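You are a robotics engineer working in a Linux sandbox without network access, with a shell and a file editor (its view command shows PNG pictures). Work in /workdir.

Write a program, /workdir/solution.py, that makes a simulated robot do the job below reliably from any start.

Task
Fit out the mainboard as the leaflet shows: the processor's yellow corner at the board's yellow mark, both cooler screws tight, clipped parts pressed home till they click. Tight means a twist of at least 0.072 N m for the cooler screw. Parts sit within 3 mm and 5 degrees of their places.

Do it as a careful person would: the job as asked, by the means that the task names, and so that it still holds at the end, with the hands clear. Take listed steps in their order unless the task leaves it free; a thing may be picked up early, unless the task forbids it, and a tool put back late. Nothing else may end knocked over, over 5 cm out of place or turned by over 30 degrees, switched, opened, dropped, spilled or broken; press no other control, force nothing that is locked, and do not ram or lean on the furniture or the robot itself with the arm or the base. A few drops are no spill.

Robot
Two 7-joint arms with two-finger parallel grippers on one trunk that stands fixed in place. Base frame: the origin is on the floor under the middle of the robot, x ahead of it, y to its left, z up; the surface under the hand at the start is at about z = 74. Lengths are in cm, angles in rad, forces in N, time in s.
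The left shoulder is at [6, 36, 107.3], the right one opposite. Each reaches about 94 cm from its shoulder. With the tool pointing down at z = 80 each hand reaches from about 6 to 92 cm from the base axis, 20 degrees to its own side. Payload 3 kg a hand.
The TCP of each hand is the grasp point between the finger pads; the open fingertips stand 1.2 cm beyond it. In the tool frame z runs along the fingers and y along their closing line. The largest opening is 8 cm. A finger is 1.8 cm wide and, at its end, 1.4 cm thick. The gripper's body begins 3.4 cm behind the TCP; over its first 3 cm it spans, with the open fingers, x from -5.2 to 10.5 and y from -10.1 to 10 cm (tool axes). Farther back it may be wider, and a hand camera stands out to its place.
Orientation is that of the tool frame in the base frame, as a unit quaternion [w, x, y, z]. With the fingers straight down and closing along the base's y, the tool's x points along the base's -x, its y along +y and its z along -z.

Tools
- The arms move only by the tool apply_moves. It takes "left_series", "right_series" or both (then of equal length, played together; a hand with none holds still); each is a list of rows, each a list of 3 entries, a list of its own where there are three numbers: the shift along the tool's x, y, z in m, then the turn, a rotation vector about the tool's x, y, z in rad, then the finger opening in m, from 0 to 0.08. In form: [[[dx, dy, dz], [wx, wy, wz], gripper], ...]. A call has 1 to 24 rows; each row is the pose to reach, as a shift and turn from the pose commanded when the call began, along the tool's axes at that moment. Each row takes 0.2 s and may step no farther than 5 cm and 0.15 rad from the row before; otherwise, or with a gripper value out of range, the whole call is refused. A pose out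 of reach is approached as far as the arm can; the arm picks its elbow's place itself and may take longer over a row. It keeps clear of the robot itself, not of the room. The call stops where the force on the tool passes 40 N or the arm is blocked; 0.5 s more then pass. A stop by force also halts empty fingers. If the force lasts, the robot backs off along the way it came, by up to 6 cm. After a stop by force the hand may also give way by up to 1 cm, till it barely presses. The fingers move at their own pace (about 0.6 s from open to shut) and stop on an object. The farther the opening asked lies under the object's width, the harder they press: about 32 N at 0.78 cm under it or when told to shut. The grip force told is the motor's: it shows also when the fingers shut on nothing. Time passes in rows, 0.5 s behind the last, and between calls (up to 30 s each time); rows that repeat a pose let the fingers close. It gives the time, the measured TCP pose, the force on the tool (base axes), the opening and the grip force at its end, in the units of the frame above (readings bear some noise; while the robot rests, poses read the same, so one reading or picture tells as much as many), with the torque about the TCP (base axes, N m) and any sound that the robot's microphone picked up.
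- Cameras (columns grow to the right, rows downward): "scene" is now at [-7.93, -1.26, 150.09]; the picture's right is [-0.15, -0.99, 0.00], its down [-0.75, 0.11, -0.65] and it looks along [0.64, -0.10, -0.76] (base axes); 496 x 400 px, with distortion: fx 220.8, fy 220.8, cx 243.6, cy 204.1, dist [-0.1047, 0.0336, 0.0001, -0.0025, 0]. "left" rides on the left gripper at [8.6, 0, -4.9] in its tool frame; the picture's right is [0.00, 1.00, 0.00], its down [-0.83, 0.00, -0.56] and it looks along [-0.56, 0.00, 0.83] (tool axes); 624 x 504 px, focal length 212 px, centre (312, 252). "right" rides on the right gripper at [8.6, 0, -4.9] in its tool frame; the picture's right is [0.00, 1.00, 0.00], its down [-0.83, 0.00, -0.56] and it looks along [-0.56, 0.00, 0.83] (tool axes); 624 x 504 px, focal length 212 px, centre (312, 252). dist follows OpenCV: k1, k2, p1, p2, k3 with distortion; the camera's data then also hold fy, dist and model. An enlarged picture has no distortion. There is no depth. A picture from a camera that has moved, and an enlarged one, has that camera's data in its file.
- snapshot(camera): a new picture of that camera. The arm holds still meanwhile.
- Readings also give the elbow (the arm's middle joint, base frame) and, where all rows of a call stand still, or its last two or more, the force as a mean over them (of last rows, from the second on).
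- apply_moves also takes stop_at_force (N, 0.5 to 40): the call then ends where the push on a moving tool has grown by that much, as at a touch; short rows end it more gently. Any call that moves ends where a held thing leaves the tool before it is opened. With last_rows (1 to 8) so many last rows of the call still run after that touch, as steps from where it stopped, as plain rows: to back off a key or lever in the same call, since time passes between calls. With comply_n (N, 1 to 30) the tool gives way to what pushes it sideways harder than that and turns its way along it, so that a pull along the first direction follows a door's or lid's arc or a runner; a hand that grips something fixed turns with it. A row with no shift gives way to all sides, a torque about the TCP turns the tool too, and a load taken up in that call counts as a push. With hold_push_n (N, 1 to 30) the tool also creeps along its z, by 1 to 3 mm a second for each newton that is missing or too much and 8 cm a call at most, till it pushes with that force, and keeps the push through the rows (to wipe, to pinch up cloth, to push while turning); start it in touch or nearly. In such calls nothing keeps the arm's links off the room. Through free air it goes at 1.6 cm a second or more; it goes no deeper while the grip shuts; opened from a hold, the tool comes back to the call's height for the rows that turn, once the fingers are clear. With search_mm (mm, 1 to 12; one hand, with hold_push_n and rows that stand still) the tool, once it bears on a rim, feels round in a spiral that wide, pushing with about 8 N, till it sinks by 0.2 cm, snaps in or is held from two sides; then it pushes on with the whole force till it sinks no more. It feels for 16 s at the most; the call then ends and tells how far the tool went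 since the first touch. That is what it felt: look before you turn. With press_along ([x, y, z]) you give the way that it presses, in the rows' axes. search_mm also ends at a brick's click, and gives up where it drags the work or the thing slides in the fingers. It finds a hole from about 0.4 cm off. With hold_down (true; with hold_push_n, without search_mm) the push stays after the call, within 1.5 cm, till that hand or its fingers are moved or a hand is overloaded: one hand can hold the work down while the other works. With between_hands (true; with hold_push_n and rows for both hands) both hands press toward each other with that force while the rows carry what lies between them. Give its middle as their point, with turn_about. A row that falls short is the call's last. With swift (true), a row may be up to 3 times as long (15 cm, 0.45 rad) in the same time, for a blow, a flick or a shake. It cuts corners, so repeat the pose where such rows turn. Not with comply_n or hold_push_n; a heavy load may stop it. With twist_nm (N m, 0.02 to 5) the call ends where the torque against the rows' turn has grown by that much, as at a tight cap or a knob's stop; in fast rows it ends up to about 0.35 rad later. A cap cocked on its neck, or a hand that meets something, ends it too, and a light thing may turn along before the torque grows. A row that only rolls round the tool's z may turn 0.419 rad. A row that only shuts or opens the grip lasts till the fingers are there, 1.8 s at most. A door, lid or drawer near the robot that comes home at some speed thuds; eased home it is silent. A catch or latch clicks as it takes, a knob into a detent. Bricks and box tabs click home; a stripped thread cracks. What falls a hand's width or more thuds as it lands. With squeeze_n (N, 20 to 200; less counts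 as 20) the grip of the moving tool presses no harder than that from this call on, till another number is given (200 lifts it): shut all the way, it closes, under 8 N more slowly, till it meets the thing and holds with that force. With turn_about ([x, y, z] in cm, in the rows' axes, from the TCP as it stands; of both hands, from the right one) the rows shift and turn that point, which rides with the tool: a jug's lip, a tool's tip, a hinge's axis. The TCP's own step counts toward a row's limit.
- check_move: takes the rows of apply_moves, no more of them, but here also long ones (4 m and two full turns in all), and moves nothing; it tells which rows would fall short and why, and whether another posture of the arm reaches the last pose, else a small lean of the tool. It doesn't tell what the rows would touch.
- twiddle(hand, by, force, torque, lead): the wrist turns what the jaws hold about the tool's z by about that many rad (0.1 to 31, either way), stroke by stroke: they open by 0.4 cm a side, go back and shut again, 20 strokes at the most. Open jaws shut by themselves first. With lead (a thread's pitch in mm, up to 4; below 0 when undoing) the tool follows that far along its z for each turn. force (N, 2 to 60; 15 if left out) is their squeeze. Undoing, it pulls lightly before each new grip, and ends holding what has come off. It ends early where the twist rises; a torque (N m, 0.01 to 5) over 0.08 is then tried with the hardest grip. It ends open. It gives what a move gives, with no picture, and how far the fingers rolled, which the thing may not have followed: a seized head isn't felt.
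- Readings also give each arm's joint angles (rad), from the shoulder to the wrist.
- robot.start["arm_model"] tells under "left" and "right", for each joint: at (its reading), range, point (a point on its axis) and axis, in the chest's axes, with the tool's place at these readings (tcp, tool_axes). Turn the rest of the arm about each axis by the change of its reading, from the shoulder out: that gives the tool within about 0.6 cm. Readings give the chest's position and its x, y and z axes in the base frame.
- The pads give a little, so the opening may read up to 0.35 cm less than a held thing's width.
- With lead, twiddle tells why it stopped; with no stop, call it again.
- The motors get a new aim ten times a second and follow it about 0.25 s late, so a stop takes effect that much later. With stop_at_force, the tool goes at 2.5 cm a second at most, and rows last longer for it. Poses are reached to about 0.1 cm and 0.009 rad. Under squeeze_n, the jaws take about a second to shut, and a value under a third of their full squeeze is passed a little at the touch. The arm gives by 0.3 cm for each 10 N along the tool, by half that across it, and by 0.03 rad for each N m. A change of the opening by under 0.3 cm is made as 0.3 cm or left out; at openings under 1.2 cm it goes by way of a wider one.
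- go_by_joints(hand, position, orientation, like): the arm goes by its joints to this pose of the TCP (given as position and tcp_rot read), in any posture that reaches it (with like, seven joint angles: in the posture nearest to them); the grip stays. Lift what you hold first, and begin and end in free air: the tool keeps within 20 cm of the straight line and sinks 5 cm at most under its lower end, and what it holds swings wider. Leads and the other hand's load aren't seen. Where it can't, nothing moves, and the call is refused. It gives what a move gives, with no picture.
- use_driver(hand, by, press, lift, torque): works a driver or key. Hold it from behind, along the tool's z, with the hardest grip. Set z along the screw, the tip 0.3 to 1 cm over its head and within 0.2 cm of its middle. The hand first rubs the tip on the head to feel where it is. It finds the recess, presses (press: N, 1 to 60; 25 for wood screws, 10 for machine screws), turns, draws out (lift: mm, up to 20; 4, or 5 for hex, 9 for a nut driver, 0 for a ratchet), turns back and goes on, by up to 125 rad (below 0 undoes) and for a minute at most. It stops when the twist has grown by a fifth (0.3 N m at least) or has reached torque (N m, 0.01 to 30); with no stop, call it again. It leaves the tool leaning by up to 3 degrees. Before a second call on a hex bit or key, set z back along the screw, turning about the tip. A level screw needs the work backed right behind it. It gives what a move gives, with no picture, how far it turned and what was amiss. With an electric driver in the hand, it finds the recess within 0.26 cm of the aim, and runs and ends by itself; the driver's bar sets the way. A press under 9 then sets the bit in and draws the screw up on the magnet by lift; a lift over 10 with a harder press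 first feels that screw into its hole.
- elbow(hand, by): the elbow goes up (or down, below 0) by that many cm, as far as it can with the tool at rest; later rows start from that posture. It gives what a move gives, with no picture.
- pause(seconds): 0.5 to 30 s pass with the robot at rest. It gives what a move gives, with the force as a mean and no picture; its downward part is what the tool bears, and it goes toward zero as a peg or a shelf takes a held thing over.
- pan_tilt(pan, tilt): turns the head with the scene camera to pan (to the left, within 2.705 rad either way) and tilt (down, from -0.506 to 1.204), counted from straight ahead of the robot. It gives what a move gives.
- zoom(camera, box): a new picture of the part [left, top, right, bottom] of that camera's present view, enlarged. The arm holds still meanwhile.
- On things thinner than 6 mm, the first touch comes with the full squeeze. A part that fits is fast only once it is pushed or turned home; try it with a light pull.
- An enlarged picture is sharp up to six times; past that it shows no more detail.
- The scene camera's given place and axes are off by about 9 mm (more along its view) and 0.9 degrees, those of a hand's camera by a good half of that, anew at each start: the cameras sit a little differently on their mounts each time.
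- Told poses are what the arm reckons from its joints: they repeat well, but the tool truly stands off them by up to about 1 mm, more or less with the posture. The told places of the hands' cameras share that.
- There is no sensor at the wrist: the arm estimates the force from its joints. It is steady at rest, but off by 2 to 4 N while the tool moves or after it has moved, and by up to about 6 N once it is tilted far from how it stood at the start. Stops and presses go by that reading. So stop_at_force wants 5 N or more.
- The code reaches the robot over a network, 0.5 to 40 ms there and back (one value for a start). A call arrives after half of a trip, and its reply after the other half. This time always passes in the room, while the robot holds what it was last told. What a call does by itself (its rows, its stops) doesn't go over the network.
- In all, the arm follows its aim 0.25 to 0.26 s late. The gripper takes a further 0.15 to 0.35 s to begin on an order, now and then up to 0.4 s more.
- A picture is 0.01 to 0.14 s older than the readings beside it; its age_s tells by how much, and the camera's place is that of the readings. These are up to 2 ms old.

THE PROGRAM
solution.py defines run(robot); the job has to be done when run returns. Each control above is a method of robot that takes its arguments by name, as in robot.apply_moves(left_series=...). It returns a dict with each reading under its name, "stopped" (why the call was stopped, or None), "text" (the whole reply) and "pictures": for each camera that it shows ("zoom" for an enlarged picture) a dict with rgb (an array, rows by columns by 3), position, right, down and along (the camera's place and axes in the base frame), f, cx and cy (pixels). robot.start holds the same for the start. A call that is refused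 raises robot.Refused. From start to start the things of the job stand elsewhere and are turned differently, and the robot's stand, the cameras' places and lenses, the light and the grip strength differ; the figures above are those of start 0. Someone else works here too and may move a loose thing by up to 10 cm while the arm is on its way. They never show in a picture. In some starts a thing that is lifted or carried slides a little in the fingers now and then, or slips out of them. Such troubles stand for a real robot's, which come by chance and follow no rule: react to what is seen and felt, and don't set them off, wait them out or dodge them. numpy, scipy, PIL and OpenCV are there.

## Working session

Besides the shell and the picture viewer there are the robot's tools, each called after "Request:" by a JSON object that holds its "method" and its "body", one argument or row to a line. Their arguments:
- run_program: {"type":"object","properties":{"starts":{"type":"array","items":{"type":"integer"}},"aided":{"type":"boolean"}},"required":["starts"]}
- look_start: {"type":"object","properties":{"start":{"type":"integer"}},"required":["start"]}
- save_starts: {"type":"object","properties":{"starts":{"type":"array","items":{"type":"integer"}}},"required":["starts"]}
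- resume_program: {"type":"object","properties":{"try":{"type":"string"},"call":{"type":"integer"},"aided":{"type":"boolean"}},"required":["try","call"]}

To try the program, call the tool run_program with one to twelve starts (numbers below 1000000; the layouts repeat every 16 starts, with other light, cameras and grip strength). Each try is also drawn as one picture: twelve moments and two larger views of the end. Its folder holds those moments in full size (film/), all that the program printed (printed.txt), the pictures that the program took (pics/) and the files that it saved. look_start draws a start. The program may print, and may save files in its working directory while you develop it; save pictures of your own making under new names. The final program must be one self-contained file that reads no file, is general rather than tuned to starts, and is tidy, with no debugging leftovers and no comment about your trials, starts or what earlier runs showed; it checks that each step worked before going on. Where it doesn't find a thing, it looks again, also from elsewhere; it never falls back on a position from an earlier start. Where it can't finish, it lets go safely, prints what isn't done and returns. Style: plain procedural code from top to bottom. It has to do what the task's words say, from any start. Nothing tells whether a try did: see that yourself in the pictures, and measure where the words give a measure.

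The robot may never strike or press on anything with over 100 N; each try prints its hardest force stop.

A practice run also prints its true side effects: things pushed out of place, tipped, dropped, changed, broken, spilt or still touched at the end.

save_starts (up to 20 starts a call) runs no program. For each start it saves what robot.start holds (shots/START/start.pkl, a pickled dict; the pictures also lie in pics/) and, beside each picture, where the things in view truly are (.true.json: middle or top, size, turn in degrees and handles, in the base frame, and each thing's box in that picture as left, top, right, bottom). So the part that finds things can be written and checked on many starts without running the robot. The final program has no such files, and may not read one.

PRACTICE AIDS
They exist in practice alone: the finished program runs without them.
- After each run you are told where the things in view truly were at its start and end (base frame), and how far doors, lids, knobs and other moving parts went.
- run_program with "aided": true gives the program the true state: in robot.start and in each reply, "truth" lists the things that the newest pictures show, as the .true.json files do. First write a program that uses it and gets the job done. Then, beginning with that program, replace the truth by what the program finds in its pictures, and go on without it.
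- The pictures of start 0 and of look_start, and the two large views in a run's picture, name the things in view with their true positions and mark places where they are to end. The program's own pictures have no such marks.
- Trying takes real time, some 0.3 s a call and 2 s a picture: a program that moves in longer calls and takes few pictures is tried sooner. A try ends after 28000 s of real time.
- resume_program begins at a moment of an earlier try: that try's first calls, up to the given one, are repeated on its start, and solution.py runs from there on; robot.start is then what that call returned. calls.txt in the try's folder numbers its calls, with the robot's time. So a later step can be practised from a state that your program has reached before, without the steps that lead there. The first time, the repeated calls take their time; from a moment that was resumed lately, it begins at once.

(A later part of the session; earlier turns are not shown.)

```bash
cd /workdir && ls -la src dev && wc -l src/*.py
```

```text
dev:
total 21332
drwxr-xr-x 2 agent agent     4096 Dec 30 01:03 .
drwxr-xr-x 8 agent agent     4096 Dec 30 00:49 ..
-rw-r--r-- 1 agent agent     2748 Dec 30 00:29 ana.py
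-rw-r--r-- 1 agent agent     2760 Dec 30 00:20 ba.py
-rw-r--r-- 1 agent agent 21716734 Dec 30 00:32 ba0.pkl
-rw-r--r-- 1 agent agent     2135 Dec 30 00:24 ba2.py
-rw-r--r-- 1 agent agent     2762 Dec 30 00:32 ba3.py
-rw-r--r-- 1 agent agent      186 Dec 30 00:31 base.pkl
-rw-r--r-- 1 agent agent      364 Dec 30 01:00 build.py
-rw-r--r-- 1 agent agent     1613 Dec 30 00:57 col.py
-rw-r--r-- 1 agent agent     1576 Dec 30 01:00 dots.txt
-rw-r--r-- 1 agent agent      918 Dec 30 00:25 e1.py
-rw-r--r-- 1 agent agent      548 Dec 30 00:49 e2.py
-rw-r--r-- 1 agent agent     1766 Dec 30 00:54 e3.py
-rw-r--r-- 1 agent agent      844 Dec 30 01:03 hooks.py
-rw-r--r-- 1 agent agent     3531 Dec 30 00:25 lib0.py
-rw-r--r-- 1 agent agent      457 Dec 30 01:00 m12.pkl
-rw-r--r-- 1 agent agent     1372 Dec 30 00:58 mb2.py
-rw-r--r-- 1 agent agent     1285 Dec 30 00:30 mboard.py
-rw-r--r-- 1 agent agent     2084 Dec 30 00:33 mcards.py
-rw-r--r-- 1 agent agent     1597 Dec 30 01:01 md.py
-rw-r--r-- 1 agent agent     5011 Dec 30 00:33 meas.py
-rw-r--r-- 1 agent agent      906 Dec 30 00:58 mh.py
-rw-r--r-- 1 agent agent      707 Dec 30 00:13 mont.py
-rw-r--r-- 1 agent agent     2396 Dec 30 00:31 mparts.py
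-rw-r--r-- 1 agent agent     1856 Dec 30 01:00 off.py
-rw-r--r-- 1 agent agent     1165 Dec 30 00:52 sv.py
-rw-r--r-- 1 agent agent      926 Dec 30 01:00 t1.py
-rw-r--r-- 1 agent agent      623 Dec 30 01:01 t2.py
-rw-r--r-- 1 agent agent      816 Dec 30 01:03 t3.py
-rw-r--r-- 1 agent agent      672 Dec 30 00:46 truthtab.py

src:
total 64
drwxr-xr-x 2 agent agent  4096 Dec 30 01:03 .
drwxr-xr-x 8 agent agent  4096 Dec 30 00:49 ..
-rw-r--r-- 1 agent agent  1976 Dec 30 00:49 a_base.py
-rw-r--r-- 1 agent agent 11758 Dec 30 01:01 b_models.py
-rw-r--r-- 1 agent agent  3198 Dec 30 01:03 c1_arm.py
-rw-r--r-- 1 agent agent  3161 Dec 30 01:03 c2_clear.py
-rw-r--r-- 1 agent agent  6093 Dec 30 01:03 c_move.py
-rw-r--r-- 1 agent agent 17588 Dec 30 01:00 d_see.py
-rw-r--r-- 1 agent agent  2805 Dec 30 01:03 e_look.py
   81 src/a_base.py
  218 src/b_models.py
   65 src/c1_arm.py
   62 src/c2_clear.py
  148 src/c_move.py
  333 src/d_see.py
   54 src/e_look.py
  961 total
```

```bash
cd /workdir && cat src/a_base.py src/b_models.py
```

```text
"""Fits out the mainboard: processor, frame, heat sinks, cooler, screws, fan, memory and cards.

Lengths are in cm and poses are 4 x 4 matrices in the base frame. Every thing has a model made of
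coloured boxes, which is matched to the hand cameras' pictures and is used to keep the hands clear.
"""
from types import SimpleNamespace

import cv2
import numpy as np
from scipy.optimize import least_squares
from scipy.spatial import cKDTree
from scipy.spatial.transform import Rotation

HANDS = ("left", "right")
TABLE = 74.0
S = SimpleNamespace()  # all that is known about the robot and the things


class Trouble(Exception):
    """A step did not work."""


# ---------------------------------------------------------------- poses

def shift(x=0.0, y=0.0, z=0.0):
    pose = np.eye(4)
    pose[:3, 3] = x, y, z
    return pose


def spin(vector):
    pose = np.eye(4)
    pose[:3, :3] = cv2.Rodrigues(np.array(vector, float))[0]
    return pose


def turn(axis, degrees):
    return spin(np.eye(3)["xyz".index(axis)] * np.radians(degrees))


def flat(x, y, z, yaw):
    return shift(x, y, z) @ turn("z", yaw)


def nudge(six):
    """The pose of a shift and a rotation vector."""
    return shift(*six[:3]) @ spin(six[3:6])


def inverse(pose):
    return np.linalg.inv(pose)


def apply(pose, points):
    return np.asarray(points, float) @ pose[:3, :3].T + pose[:3, 3]


def rotation_vector(pose):
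    return Rotation.from_matrix(pose[..., :3, :3]).as_rotvec()


def apart(a, b):
    """The distance and the angle in degrees between two poses."""
    step = inverse(a) @ b
    return np.linalg.norm(step[:3, 3]), np.degrees(np.linalg.norm(rotation_vector(step)))


def heading(pose):
    return np.degrees(np.arctan2(pose[1, 0], pose[0, 0]))


def unit(vectors):
    return vectors / (np.linalg.norm(vectors, axis=-1, keepdims=True) + 1e-12)


def raised(pose, height):
    return shift(z=height) @ pose


DOWN = turn("y", 180)  # fingers down, camera on the robot's side


# ---------------------------------------------------------------- the things

def box(colour, x, y, z, corner=0.0):
    """An upright box with rounded corners; a single number stands for the range -x to x."""
    low, high = np.transpose([r if isinstance(r, tuple) else (-r, r) for r in (x, y, z)])
    return [(colour, (low + high) / 2, (high - low) / 2, corner)]


def rod(colour, radius, bottom, top):
    return box(colour, radius, radius, (bottom, top), radius)


def spot(colour, radius, z):
    """A hole or a round patch in a top face."""
    return rod(colour, radius, z, z + 0.002)


def at(boxes, xs, ys):
    return [(colour, middle + [x, y, 0], half, corner) for x in np.atleast_1d(xs) for y in np.atleast_1d(ys)
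            for colour, middle, half, corner in boxes]


def finned(colour, half_x, half_y, count, fins, top, holes):
    """A heat sink: a plate with two holes and a row of fins that run along y."""
    return (box(colour, half_x, half_y, (0, 0.3), 0.2) + at(spot(None, 0.18, 0.3), *holes)
            + at(box(colour, 0.06, fins[1], (0.3, top)), np.linspace(-1, 1, count) * (fins[0] - 0.06), 0))


def slot(x, y, half_x, half_y):
    return at(box("white", half_x, half_y, (0, 0.7)), x, y)


SHAPES = {
    "board": (
        box("dark", 12.6, 11.1, (-1.6, -1.1)) + box("dark", 11.5, 10, (-0.16, 0))
        + at(box("dark", 2.27, 2.27, (0, 0.3)) + box("gold", 1.7, 1.7, (0.3, 0.302)), -1.4, 4)
        + slot((6.6, 9), 2.8, 0.36, 6.925) + slot(-3.2, -4.4, 4.525, 0.36) + slot(-6.35, -8.8, 1.375, 0.36)
        + at(box(None, 0.7, 0.85, (0, 1.4)), -10.9, (7.6, 2.8, -1.8))
        + at(box(None, 0.7, 0.85, (0, 2.5)), -10.9, (5.2, 0.4))
        + at(box("dark", 0.48, 2.6, (0, 1.25)), 10.8, 2.4) + at(box("dark", 1.3, 0.3, (0, 0.65)), 2, -9.3)
        + at(rod(None, 0.3, 0, 0.7), -6.9, (7.5, 6.6, 2.1, 1.2)) + at(rod(None, 0.3, 0, 0.7), (3.2, 4.1), 8.8)
        + at(rod(None, 0.3, 0, 0.7), (-2, -1.1, -0.2), -9.3) + at(rod(None, 0.92, 0, 0.35), 2.8, -7.6)
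        + at(rod(None, 0.5, 0, 0.96), (-6.1, 3.3), 4)
        + at(rod(None, 0.15, 0, 1.9), 2.3, 5.2) + at(rod(None, 0.15, 0, 1.9), -5.1, 2.8)
        + at(rod(None, 0.15, 0, 0.85), -8.6, (1.7, 7.1)) + at(rod(None, 0.15, 0, 0.85), (-4.2, 1.4), 8.8)
        + at(rod(None, 0.15, 0, 0.85), (-7, -0.2), -1.4) + at(rod(None, 0.15, 0, 0.85), (6.3, 9.7), -6.8)),
    "processor": box("green", 1.875, 1.875, (0, 0.12)) + box(None, 1.575, 1.575, (0.12, 0.44), 0.2),
    "frame": (at(box("red", 2.89, 0.262, (0, 0.7)), 0, (-2.628, 2.628))
              + at(box("red", 0.262, 2.89, (0, 0.7)), (-2.628, 2.628), 0)),
    "low sink": finned("green", 3.3, 0.8, 14, (2.4, 0.8), 1.5, ((-2.8, 2.8), 0)),
    "tall sink": finned("blue", 1.1, 3.2, 6, (1.1, 2.3), 2.2, (0, (-2.7, 2.7))),
    "drive sink": finned("gold", 3.9, 1.1, 17, (3, 1.1), 1.0, ((-3.4, 3.4), 0)),
    "chipset sink": finned("purple", 2.2, 1.8, 7, (1.3, 1.8), 1.2, ((-1.7, 1.7), 0)),
    "cooler": (
        box(None, 1.7, 1.7, (0, 0.28)) + box("grey", 5.4, 1.7, (0.28, 0.58), 0.2)
        + box("grey", 2.9, 2.9, (0.58, 0.93))
        + at(box("busy", 0.06, 2.9, (0.93, 3)), np.linspace(-2.84, 2.84, 19), 0)
        + at(rod(None, 0.15, 3, 3.6), (-2.5, 2.5), (-2.5, 2.5)) + at(spot(None, 0.27, 0.58), (-4.7, 4.7), 0)
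        + at(spot(None, 0.18, 0.58), 3.7, 1.2) + at(spot(None, 0.18, 0.58), -3.7, -1.2)),
    "fan": (box("white", 3, 3, (0, 1.5), 0.3) + spot("brown", 2.82, 1.5) + spot(None, 1.05, 1.502)
            + at(spot(None, 0.18, 1.5), (-2.5, 2.5), (-2.5, 2.5))),
    "screw": rod("busy", 0.16, 0, 0.1) + rod("busy", 0.225, 0.1, 1) + rod("busy", 0.45, 1, 1.33)
             + rod("busy", 0.36, 1.33, 1.4),
    "memory": (box("gold", 0.07, 6.665, (0, 0.55)) + box("teal", 0.31, 6.55, (0.55, 3.3))
               + box("white", 0.29, (-5.9, 4.5), (3.3, 3.45)) + box("orange", 0.35, (4.5, 6.5), (2, 3.5))),
    "network card": (
        box("gold", 1.11, 0.08, (0, 0.56)) + box("green", (-2.54, 4.5), 0.08, (0.56, 5))
        + box(None, (-2.66, -2.54), (-1.3, 0.1), (0.46, 6)) + box("dark", (0.5, 3.07), (-0.68, -0.08), (1.6, 4.2))
        + box(None, (-2.45, -0.64), (-0.68, -0.08), (2.35, 3.97))),
    "video card": (
        box("gold", 4.26, 0.08, (0, 0.54)) + box("dark", (-5.71, 9.29), 0.08, (0.54, 6.33))
        + box("red", (-5.45, 9), (-1.93, -0.08), (0.82, 6.1))
        + box(None, (-5.83, -5.71), (-2.05, 0.08), (0.2, 6.75))),
    "rest": box("orange", 2.8, 2.8, (0, 0.4)) + box(None, 1.3, 1.3, (0.4, 1.5)),
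    "block": box("orange", 4, 1.8, (0, 1.4), 0.2) + at(spot(None, 0.245, 1.4), (-1.8, 1.8), 0),
    "holder": (
        box("white", 8.77, 11.75, (0, 0.58))
        + at(box("white", 0.6, 0.23, (0.58, 2.8)), (-4, 4), (6.35, 9))
        + at(box("white", 0.5, 0.9, (0.58, 1.4)), (-4, 4), 7.5)
        + at(box("white", 0.6, 0.23, (0.58, 2.8)), (-2.4, 2), (-0.35, 1.05))
        + at(box("white", 0.65, 0.23, (0.58, 2.2)), (-5.4, 3.4), (-11.02, -9.78, -6.62, -5.38))),
    "leaflet": box("paper", (0, 0.3), 21, (0, 30)),
    "stand": box("wood", 9.5, 3.5, (0, 6.9), 0.4) + at(rod("blue", 1.35, 9.5, 19.4), -4.15, 0),
    "driver": (rod(None, 0.3, 0, 8.6) + rod("dark", 1.35, 9.3, 11.1) + box(None, 0.45, (-3, 2), (9.75, 10.65))
               + box("orange", 2.1, 2.1, (11.1, 21.8), 0.6) + at(box("dark", 0.02, 1.3, (12.3, 18.7)), (-2.1, 2.1), 0)),
}

# The gold dots that are printed on the board, in tenths of a mm.
DOTS = np.array([pair.split(",") + [0] for pair in """
@DOTS@
    """.split()], float) / 100


def within(points, boxes):
    """Which points lie in one of the boxes."""
    _, middles, halves, corners = map(np.array, zip(*boxes))
    beyond = np.abs(points[:, None] - middles) - halves
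    sideways = np.linalg.norm(np.maximum(beyond[..., :2] + corners[:, None], 0), axis=-1)
    return ((sideways <= corners) & (beyond[..., 2] < 0)).any(1)


def spaced(half, step):
    count = max(1, round(2 * half / step))
    return ((np.arange(count) + 0.5) / count * 2 - 1) * half


def samples_of(middle, half, corner, step):
    """Points on a box's edges, as (point, normal, other normal, rounded), and on its faces, with normals."""
    rim, edges, faces, up = [], [], [], np.eye(3)[2]
    for quarter in range(4):
        sign = np.array([(1, 1), (-1, 1), (-1, -1), (1, -1)][quarter] + (0,))
        out, onward = turn("z", 90 * quarter)[:3, :2].T
        straight = half @ np.abs(onward) - corner
        rim += [(out * half + onward * s, out) for s in spaced(straight, step) if straight > 1e-6]
        pivot = sign * (half - corner)
        if corner:
            normals = [out * np.cos(a) + onward * np.sin(a) for a in np.linspace(0, np.pi / 2, 7)]
            rim += [(pivot + corner * unit(a + b), unit(a + b)) for a, b in zip(normals, normals[1:])]
            uprights = [(pivot + corner * unit(a + b), a, b, True) for a, b in zip(normals, normals[1:])]
        else:
            uprights = [(pivot, out, onward, False)]
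        edges += [(p + z * up, a, b, rounded) for p, a, b, rounded in uprights
                  for z in spaced(half[2], step) if half[2] > 0.07]
    for side in (up, -up) if half[2] > 0.01 else (up,):
        edges += [(p + side * half, side, normal, False) for p, normal in rim]
        faces += [(np.array([x, y, side[2] * half[2]]), side) for x in spaced(half[0], step)
                  for y in spaced(half[1], step)
                  if np.hypot(*np.maximum(np.abs([x, y]) - half[:2] + corner, 0)) <= corner]
    faces += [(p + z * up, normal) for p, normal in rim for z in spaced(half[2], step) if half[2] > 0.01]
    return [(middle + p, *rest) for p, *rest in edges], [(middle + p, normal) for p, normal in faces]


def build_model(boxes):
    """The outer edges, coloured faces and solid boxes of a shape."""
    solids = [b for b in boxes if b[2][2] > 0.01]
    low = np.min([middle - half for _, middle, half, _ in solids], 0)
    high = np.max([middle + half for _, middle, half, _ in solids], 0)
    radius = np.linalg.norm(high - low) / 2
    edges, faces = [], []
    for colour, middle, half, corner in boxes:
        on_edges, on_faces = samples_of(middle, half, corner, max(0.06, radius / 30))
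        edges += on_edges
        faces += [(p, normal, COLOURS.index(colour)) for p, normal in on_faces if colour]
    point, one, other, rounded = map(np.array, zip(*edges))
    buried = within(point + 0.01 * unit(one + other), solids)
    for a, b in ((one, other), (other, one)):
        buried |= within(point + 0.01 * (a - b), solids) & ~rounded
    model = SimpleNamespace(middle=(low + high) / 2, half=(high - low) / 2, radius=radius)
    model.edge, model.one, model.other, model.rounded = (a[~buried] for a in (point, one, other, rounded))
    model.tangent = unit(np.cross(model.one, model.other))
    point, normal, colour = map(np.array, zip(*faces))
    bare = ~within(point + 0.001 * normal, boxes)
    model.face, model.normal, model.colour = point[bare], normal[bare], colour[bare]
    model.boxes = (np.array([shift(*b[1]) for b in solids]), np.array([b[2] for b in solids]))
    model.cores = (model.boxes[0], np.array([b[2] - 0.3 * b[3] * np.array([1, 1, 0]) for b in solids]))
    add_sketch(model)
    return model


def add_sketch(model):
    """Adds a few of the model's points, and from which of the SIGHTS each one can be seen."""
    random = np.random.default_rng(0)
    edges = random.permutation(len(model.edge))[:1500]
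    faces = random.permutation(len(model.face))[:1000]
    eyes = model.middle + SIGHTS * (15 + 2 * model.radius)
    edges_seen = np.array([visible_edges(model, eye, model.cores, edges) for eye in eyes])
    faces_seen = np.array([visible_faces(model, eye, model.cores, faces) for eye in eyes])
    model.sketch = [(edges[np.argsort(~e, kind="stable")[:min(e.sum(), 160)]],
                     faces[np.argsort(~f, kind="stable")[:min(f.sum(), 100)]])
                    for e, f in zip(edges_seen, faces_seen)]


def covered(points, eye, boxes):
    """Which points are hidden from the eye by one of the boxes, given as poses and half sizes."""
    poses, halves = boxes
    hidden = np.zeros(len(points), bool)
    for pose, half in zip(poses, halves):
        start = (points - pose[:3, 3]) @ pose[:3, :3]
        way = (eye - pose[:3, 3]) @ pose[:3, :3] - start + 1e-9
        a, b = (-half - start) / way, (half - start) / way
        enter, leave = np.minimum(a, b).max(1), np.maximum(a, b).min(1)
        hidden |= (enter < leave) & (leave > 0) & (enter < 1)
    return hidden


def visible_edges(model, eye, boxes, chosen=slice(None)):
    point, one, other = model.edge[chosen], model.one[chosen], model.other[chosen]
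    a, b = ((eye - point) * one).sum(1) > 0, ((eye - point) * other).sum(1) > 0
    seen = np.where(model.rounded[chosen], a != b, a | b)
    seen[seen] = ~covered((point + 0.015 * (one + other))[seen], eye, boxes)
    return seen


def visible_faces(model, eye, boxes, chosen=slice(None)):
    point, normal = model.face[chosen], model.normal[chosen]
    facing = (unit(eye - point) * normal).sum(1)
    seen = facing > np.random.default_rng(0).random(len(point))  # slanted faces count less
    seen[seen] = ~covered((point + 0.01 * normal)[seen], eye, boxes)
    return seen


def sphere_points(count):
    z = spaced(1, 2 / count)
    angle = np.arange(count) * np.pi * (3 - np.sqrt(5))
    return np.column_stack([np.sqrt(1 - z * z) * np.cos(angle), np.sqrt(1 - z * z) * np.sin(angle), z])


SIGHTS = sphere_points(120)
HUES = dict(red=2, orange=20, brown=25, wood=35, gold=43, green=128, teal=173, blue=-137, purple=-94)
COLOURS = list(HUES) + ["dark", "white", "paper", "grey", "busy"]


def model_of(name):
    kind = name.rstrip(" 12")
    if kind not in S.models:
        S.models[kind] = build_model(SHAPES[kind])
    return S.models[kind]
```

```bash
cd /workdir && cat src/c1_arm.py src/c2_clear.py src/c_move.py
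```

```text
# ---------------------------------------------------------------- the arms

def forward(hand, angles):
    """For rows of joint angles: the tool's poses, and a point on each joint's axis, and the axes."""
    arm = S.arms[hand]
    poses, points, axes = np.tile(S.chest, (len(angles), 1, 1)), [], []
    for point, axis, angle in zip(np.array(arm["point"]), unit(np.array(arm["axis"])), (angles - arm["at"]).T):
        points.append(poses[:, :3, :3] @ point + poses[:, :3, 3])
        axes.append(poses[:, :3, :3] @ axis)
        joint = np.tile(np.eye(4), (len(angles), 1, 1))
        joint[:, :3, :3] = Rotation.from_rotvec(angle[:, None] * axis).as_matrix()
        joint[:, :3, 3] = point - joint[:, :3, :3] @ point
        poses = poses @ joint
    end = shift(*arm["tcp"])
    end[:3, :3] = Rotation.from_matrix(np.transpose(arm["tool_axes"])).as_matrix()
    return poses @ end, np.stack(points, 1), np.stack(axes, 1)


def jacobian(poses, points, axes):
    return np.concatenate([np.cross(axes, poses[:, None, :3, 3] - points) / 50, axes], 2).transpose(0, 2, 1)


def side_of(hand):
    return 1 if hand == "left" else -1


def shoulder(hand):
    return apply(S.chest, S.arms[hand]["point"][0])


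def outward(hand, point):
    """The direction from the shoulder to the point, in degrees."""
    x, y = (np.asarray(point)[..., :2] - shoulder(hand)[:2]).T
    return np.degrees(np.arctan2(y, x))


def yaw_of(poses):
    """The tool's turn about its own z, apart from its lean; 0 with the camera on the robot's side."""
    turned = poses[..., :3, :3] @ DOWN[:3, :3]
    return np.degrees(np.arctan2(turned[..., 1, 0] - turned[..., 0, 1], turned[..., 0, 0] + turned[..., 1, 1]))


def postures(hand, goals):
    """Joint angles with the elbow up for each goal, and how far they are from their limits (below 0: too far)."""
    goals = np.asarray(goals)
    low, high = np.transpose(S.arms[hand]["range"])
    low[3] = 0.45  # the arm is fully stretched here
    bearing = np.radians(outward(hand, goals[:, :3, 3] - 20 * goals[:, :3, 2]))
    angles = np.tile([0, 0.5, 0, 1.8, 0, 0.9, 0.0], (len(goals), 1))
    angles[:, 0] = -side_of(hand) * bearing
    angles[:, 6] = side_of(hand) * (np.radians(yaw_of(goals)) - bearing)
    for _ in range(30):
        poses, points, axes = forward(hand, angles)
        miss = np.hstack([(goals - poses)[:, :3, 3] / 50, rotation_vector(goals @ inverse(poses))])
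        slopes = np.delete(jacobian(poses, points, axes), 2, 2)
        step = np.linalg.solve(slopes.transpose(0, 2, 1) @ slopes + 2e-4 * np.eye(6),
                               slopes.transpose(0, 2, 1) @ miss[..., None])[..., 0]
        angles += np.insert(step * (0.4 / np.maximum(np.abs(step).max(1), 0.4))[:, None], 2, 0, 1)
        angles[:, :6] = angles[:, :6].clip(low[:6], high[:6])
    centre = (low[6] + high[6]) / 2
    angles[:, 6] = (angles[:, 6] - centre + np.pi) % (2 * np.pi) + centre - np.pi
    room = np.minimum(angles - low, high - angles).min(1)
    room = np.minimum(room, np.maximum(angles[:, 5] - 0.02, 0.05))  # the wrist is awkward when it is straight
    return angles, np.minimum(room, 1) - 30 * np.maximum(np.linalg.norm(miss, axis=1) - 0.001, 0) - 0.01

# ---------------------------------------------------------------- keeping clear

def hand_boxes(opening):
    """The fingers, the gripper and its camera in the tool's frame, as poses and half sizes."""
    parts = []
    for side in (-1, 1):
        for half, thick, z in ((0.9, 1.45, (-0.6, 1.2)), (1.05, 2.0, (-1.4, -0.6)), (1.05, 2.7, (-3.4, -1.4))):
            parts += at(box(None, half, thick / 2, z), 0, side * (opening + thick) / 2)
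    parts += (box(None, 3.15, 10.15, (-10.5, -3.4)) + box(None, (-5.3, -3), 1.8, (-10, -4.2))
              + box(None, (6.5, 10.6), 1.6, (-9, -3.4)) + box(None, (3, 6.5), 1.8, (-10.5, -6))
              + box(None, 5, 5, (-21, -10.5)))
    return np.array([shift(*part[1]) for part in parts]), np.array([part[2] for part in parts])


def boxes_of(name):
    return placed(model_of(name).boxes, S.things[name])


def obstacles(*left_out):
    held = [load[0] for load in S.held.values() if load]
    return joined(placed(hand_boxes(8), shift(z=-100)),
                  *[boxes_of(name) for name in S.things if name not in left_out and name not in held])


def gaps(poses, own, others, floor=TABLE):
    """For each pose, the least gap of the boxes that it carries to the others and the table, up to 3 cm."""
    moved = np.asarray(poses)[:, None] @ own[0]
    reach = (np.abs(moved[..., :3, :3]) @ own[1][..., None])[..., 0]
    least = np.minimum((moved[..., 2, 3] - reach[..., 2]).min(1) - floor, 3)
    other_reach = (np.abs(others[0][:, :3, :3]) @ others[1][..., None])[..., 0]
    near = np.ones(moved.shape[:2] + (len(other_reach),), bool)
    for k in range(3):
        near &= np.abs(moved[..., k, 3, None] - others[0][:, k, 3]) < reach[..., k, None] + other_reach[:, k] + 3
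    pairs = np.argwhere(near)
    for first in range(0, len(pairs), 20000):
        pose, mine, other = pairs[first:first + 20000].T
        a, b = moved[pose, mine, :3, :3].transpose(0, 2, 1), others[0][other, :3, :3].transpose(0, 2, 1)
        axes = unit(np.concatenate([a, b, np.cross(a[:, :, None], b[:, None]).reshape(-1, 9, 3)], 1))
        apart_ = np.abs(axes @ (moved[pose, mine, :3, 3] - others[0][other, :3, 3])[..., None])
        apart_ -= np.abs(axes @ a.transpose(0, 2, 1)) @ own[1][mine, :, None]
        apart_ -= np.abs(axes @ b.transpose(0, 2, 1)) @ others[1][other, :, None]
        apart_[np.linalg.norm(axes, axis=2) < 0.5] = -np.inf
        np.minimum.at(least, pose, apart_.max((1, 2)))
    return least


def arm_gaps(hand, angles):
    """The least gap of the wrist and the forearm to the things."""
    points = forward(hand, angles)[1]
    cube = (np.eye(4)[None], np.full((1, 3), 6.5))
    places = [shift(*(p[5] + share * (p[3] - p[5]))) for p in points for share in (0, 0.3, 0.6)]
    return gaps(places, cube, obstacles()).reshape(-1, 3).min(1)


def carried(hand):
    """The boxes of the hand and of what it holds, in the tool's frame."""
    boxes = hand_boxes(S.opening[hand] if not S.held[hand] else width(hand))
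    if S.held[hand]:
        name, grip = S.held[hand]
        boxes = joined(boxes, placed((shift(*model_of(name).middle)[None], model_of(name).half[None]), grip))
    return boxes

# ---------------------------------------------------------------- moving

def call(name, **arguments):
    reply = getattr(S.robot, name)(**arguments)
    if "left_position" in reply:
        S.reading = reply
    return reply


def tool(hand):
    w, x, y, z = S.reading[hand + "_tcp_rot"]
    pose = shift(*S.reading[hand + "_position"])
    pose[:3, :3] = Rotation.from_quat([x, y, z, w]).as_matrix()
    return pose


def joints(hand):
    return np.array(S.reading[hand + "_joint angles"], float)


def width(hand):
    return S.reading[hand + "_grip_width"]


def rows(hand, origin, poses):
    steps = inverse(origin) @ np.array(poses)
    return [[(step[:3, 3] / 100).tolist(), vector.tolist(), S.opening[hand] / 100]
            for step, vector in zip(steps, rotation_vector(steps))]


def line(start, goal, step=4.0, angle=7.5):
    """The poses on the straight way from start to goal, without the first."""
    distance, degrees = apart(start, goal)
    count = max(1, int(np.ceil(max(distance / step, degrees / angle))))
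    vector = rotation_vector(inverse(start) @ goal)
    way = goal[:3, 3] - start[:3, 3]
    return [shift(*way * k / count) @ start @ spin(vector * k / count) for k in range(1, count + 1)]


def follow(hand, poses, **options):
    """Moves through the poses and gives the last reply; ends early at a stop."""
    origin = tool(hand)
    for first in range(0, len(poses), 24):
        part = poses[first:first + 24]
        reply = call("apply_moves", **{hand + "_series": rows(hand, origin, part)}, **options)
        origin = part[-1]
        if reply["stopped"] or apart(tool(hand), origin)[0] > 1.5:
            break
    return reply


def move(hand, goal, step=4.0, **options):
    return follow(hand, line(tool(hand), goal, step), **options)


def sweep(start, goal, extra, step=4.0, angle=7.0):
    """The poses on a straight way on which yaw and lean change evenly, with extra degrees of yaw."""
    yaws = np.array([yaw_of(start), yaw_of(goal)])
    leans = [rotation_vector(pose @ inverse(turn("z", yaw) @ DOWN)) for pose, yaw in zip((start, goal), yaws)]
    change = (yaws[1] - yaws[0] + 180) % 360 - 180 + extra
    way = goal[:3, 3] - start[:3, 3]
    turning = abs(change) + np.degrees(np.linalg.norm(leans[1] - leans[0]))
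    count = max(1, int(np.ceil(max(np.linalg.norm(way) / step, turning / angle))))
    return [shift(*(start[:3, 3] + k * way)) @ spin(leans[0] + k * (leans[1] - leans[0]))
            @ turn("z", yaws[0] + k * change) @ DOWN for k in np.arange(1, count + 1) / count]


def lifted(hand, pose, height):
    """The pose at this height, drawn in toward the shoulder if it is far out."""
    way = pose[:3, 3] - 20 * pose[:3, 2] - shoulder(hand)
    back = min(max(np.hypot(*way[:2]) - 70, 0), 0.7 * (height - pose[2, 3]))
    return shift(*-back * unit(way[:2]), height - pose[2, 3]) @ pose


def route(hand, start, goal, others):
    """The lowest way to the goal that the arm can go and that keeps clear; None if there is none."""
    own = carried(hand)
    ends = gaps([start, goal], own, others)
    base = max(start[2, 3], goal[2, 3])
    ready = shift(55, 22 * side_of(hand)) @ DOWN
    for detour in (False, True):
        for height in [base + rise for rise in (0, 3, 7, 12, 19, 28) if base + rise < 116]:
            first, last = lifted(hand, start, height), lifted(hand, goal, height)
            via = [raised(ready, max(height, 92))] if detour else []
            for extra in (0, 360, -360):
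                way = line(start, first) if height > start[2, 3] else []
                for a, b in zip([first] + via, via + [last]):
                    way += sweep(a, b, extra if b is last else 0)
                way += line(last, goal) if height > goal[2, 3] else []
                if len(way) > 110:
                    continue
                fine = np.array([p for a, b in zip([start] + way, way) for p in line(a, b, 1.5, 4)])
                leeway = [end + 0.3 * np.linalg.norm(fine[:, :3, 3] - pose[:3, 3], axis=1) - 0.15
                          for end, pose in zip(ends, (start, goal))]
                if (gaps(fine, own, others) < np.minimum(np.min(leeway, 0), 1.5)).any():
                    continue
                angles, room = postures(hand, [start] + way)
                angles[0, 6] = joints(hand)[6] if abs(angles[0, 6] - joints(hand)[6]) > 3 else angles[0, 6]
                if (room[2:] > -0.02).all() and np.abs(np.diff(angles[:, 6])).max() < 2.5 \
                        and (arm_gaps(hand, angles) > 0).all():
                    return way
    return None


def unwind(hand):
    """Brings the arm back to its elbow-up posture, with the tool where it is."""
    angles, room = postures(hand, [tool(hand)])
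    if np.abs(angles[0] - joints(hand)).max() > 0.35 and room[0] > 0:
        call("elbow", hand=hand, by=20)


def travel(hand, goal):
    """Takes the hand to the goal round all that is in the way."""
    other = HANDS[hand == "left"]
    others = joined(obstacles(), placed(carried(other), tool(other)))
    for _ in range(3):
        unwind(hand)
        way = route(hand, tool(hand), goal, others)
        if way is None:
            raise Trouble(f"the {hand} hand has no clear way")
        reply = follow(hand, way)
        distance, angle = apart(tool(hand), goal)
        if distance < 0.5 and angle < 1.5:
            return
        print("TRAVEL short", distance, angle, reply["stopped"], joints(hand))
    raise Trouble(f"the {hand} hand does not get there")


def settle(hand, goal, within_=0.03):
    """Moves to a goal nearby and corrects what is left."""
    for _ in range(4):
        reply = move(hand, goal, 2.0)
        distance, angle = apart(tool(hand), goal)
        if reply["stopped"] or (distance < within_ and angle < 0.3):
            break
    return reply


def set_fingers(hand, opening, **options):
    S.opening[hand] = float(np.clip(opening, 0, 8))
    return follow(hand, [tool(hand)], **options)


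def park(hand):
    goal = shift(40, 46 * side_of(hand), 106) @ DOWN
    if apart(tool(hand), goal)[0] > 3:
        travel(hand, goal)
```

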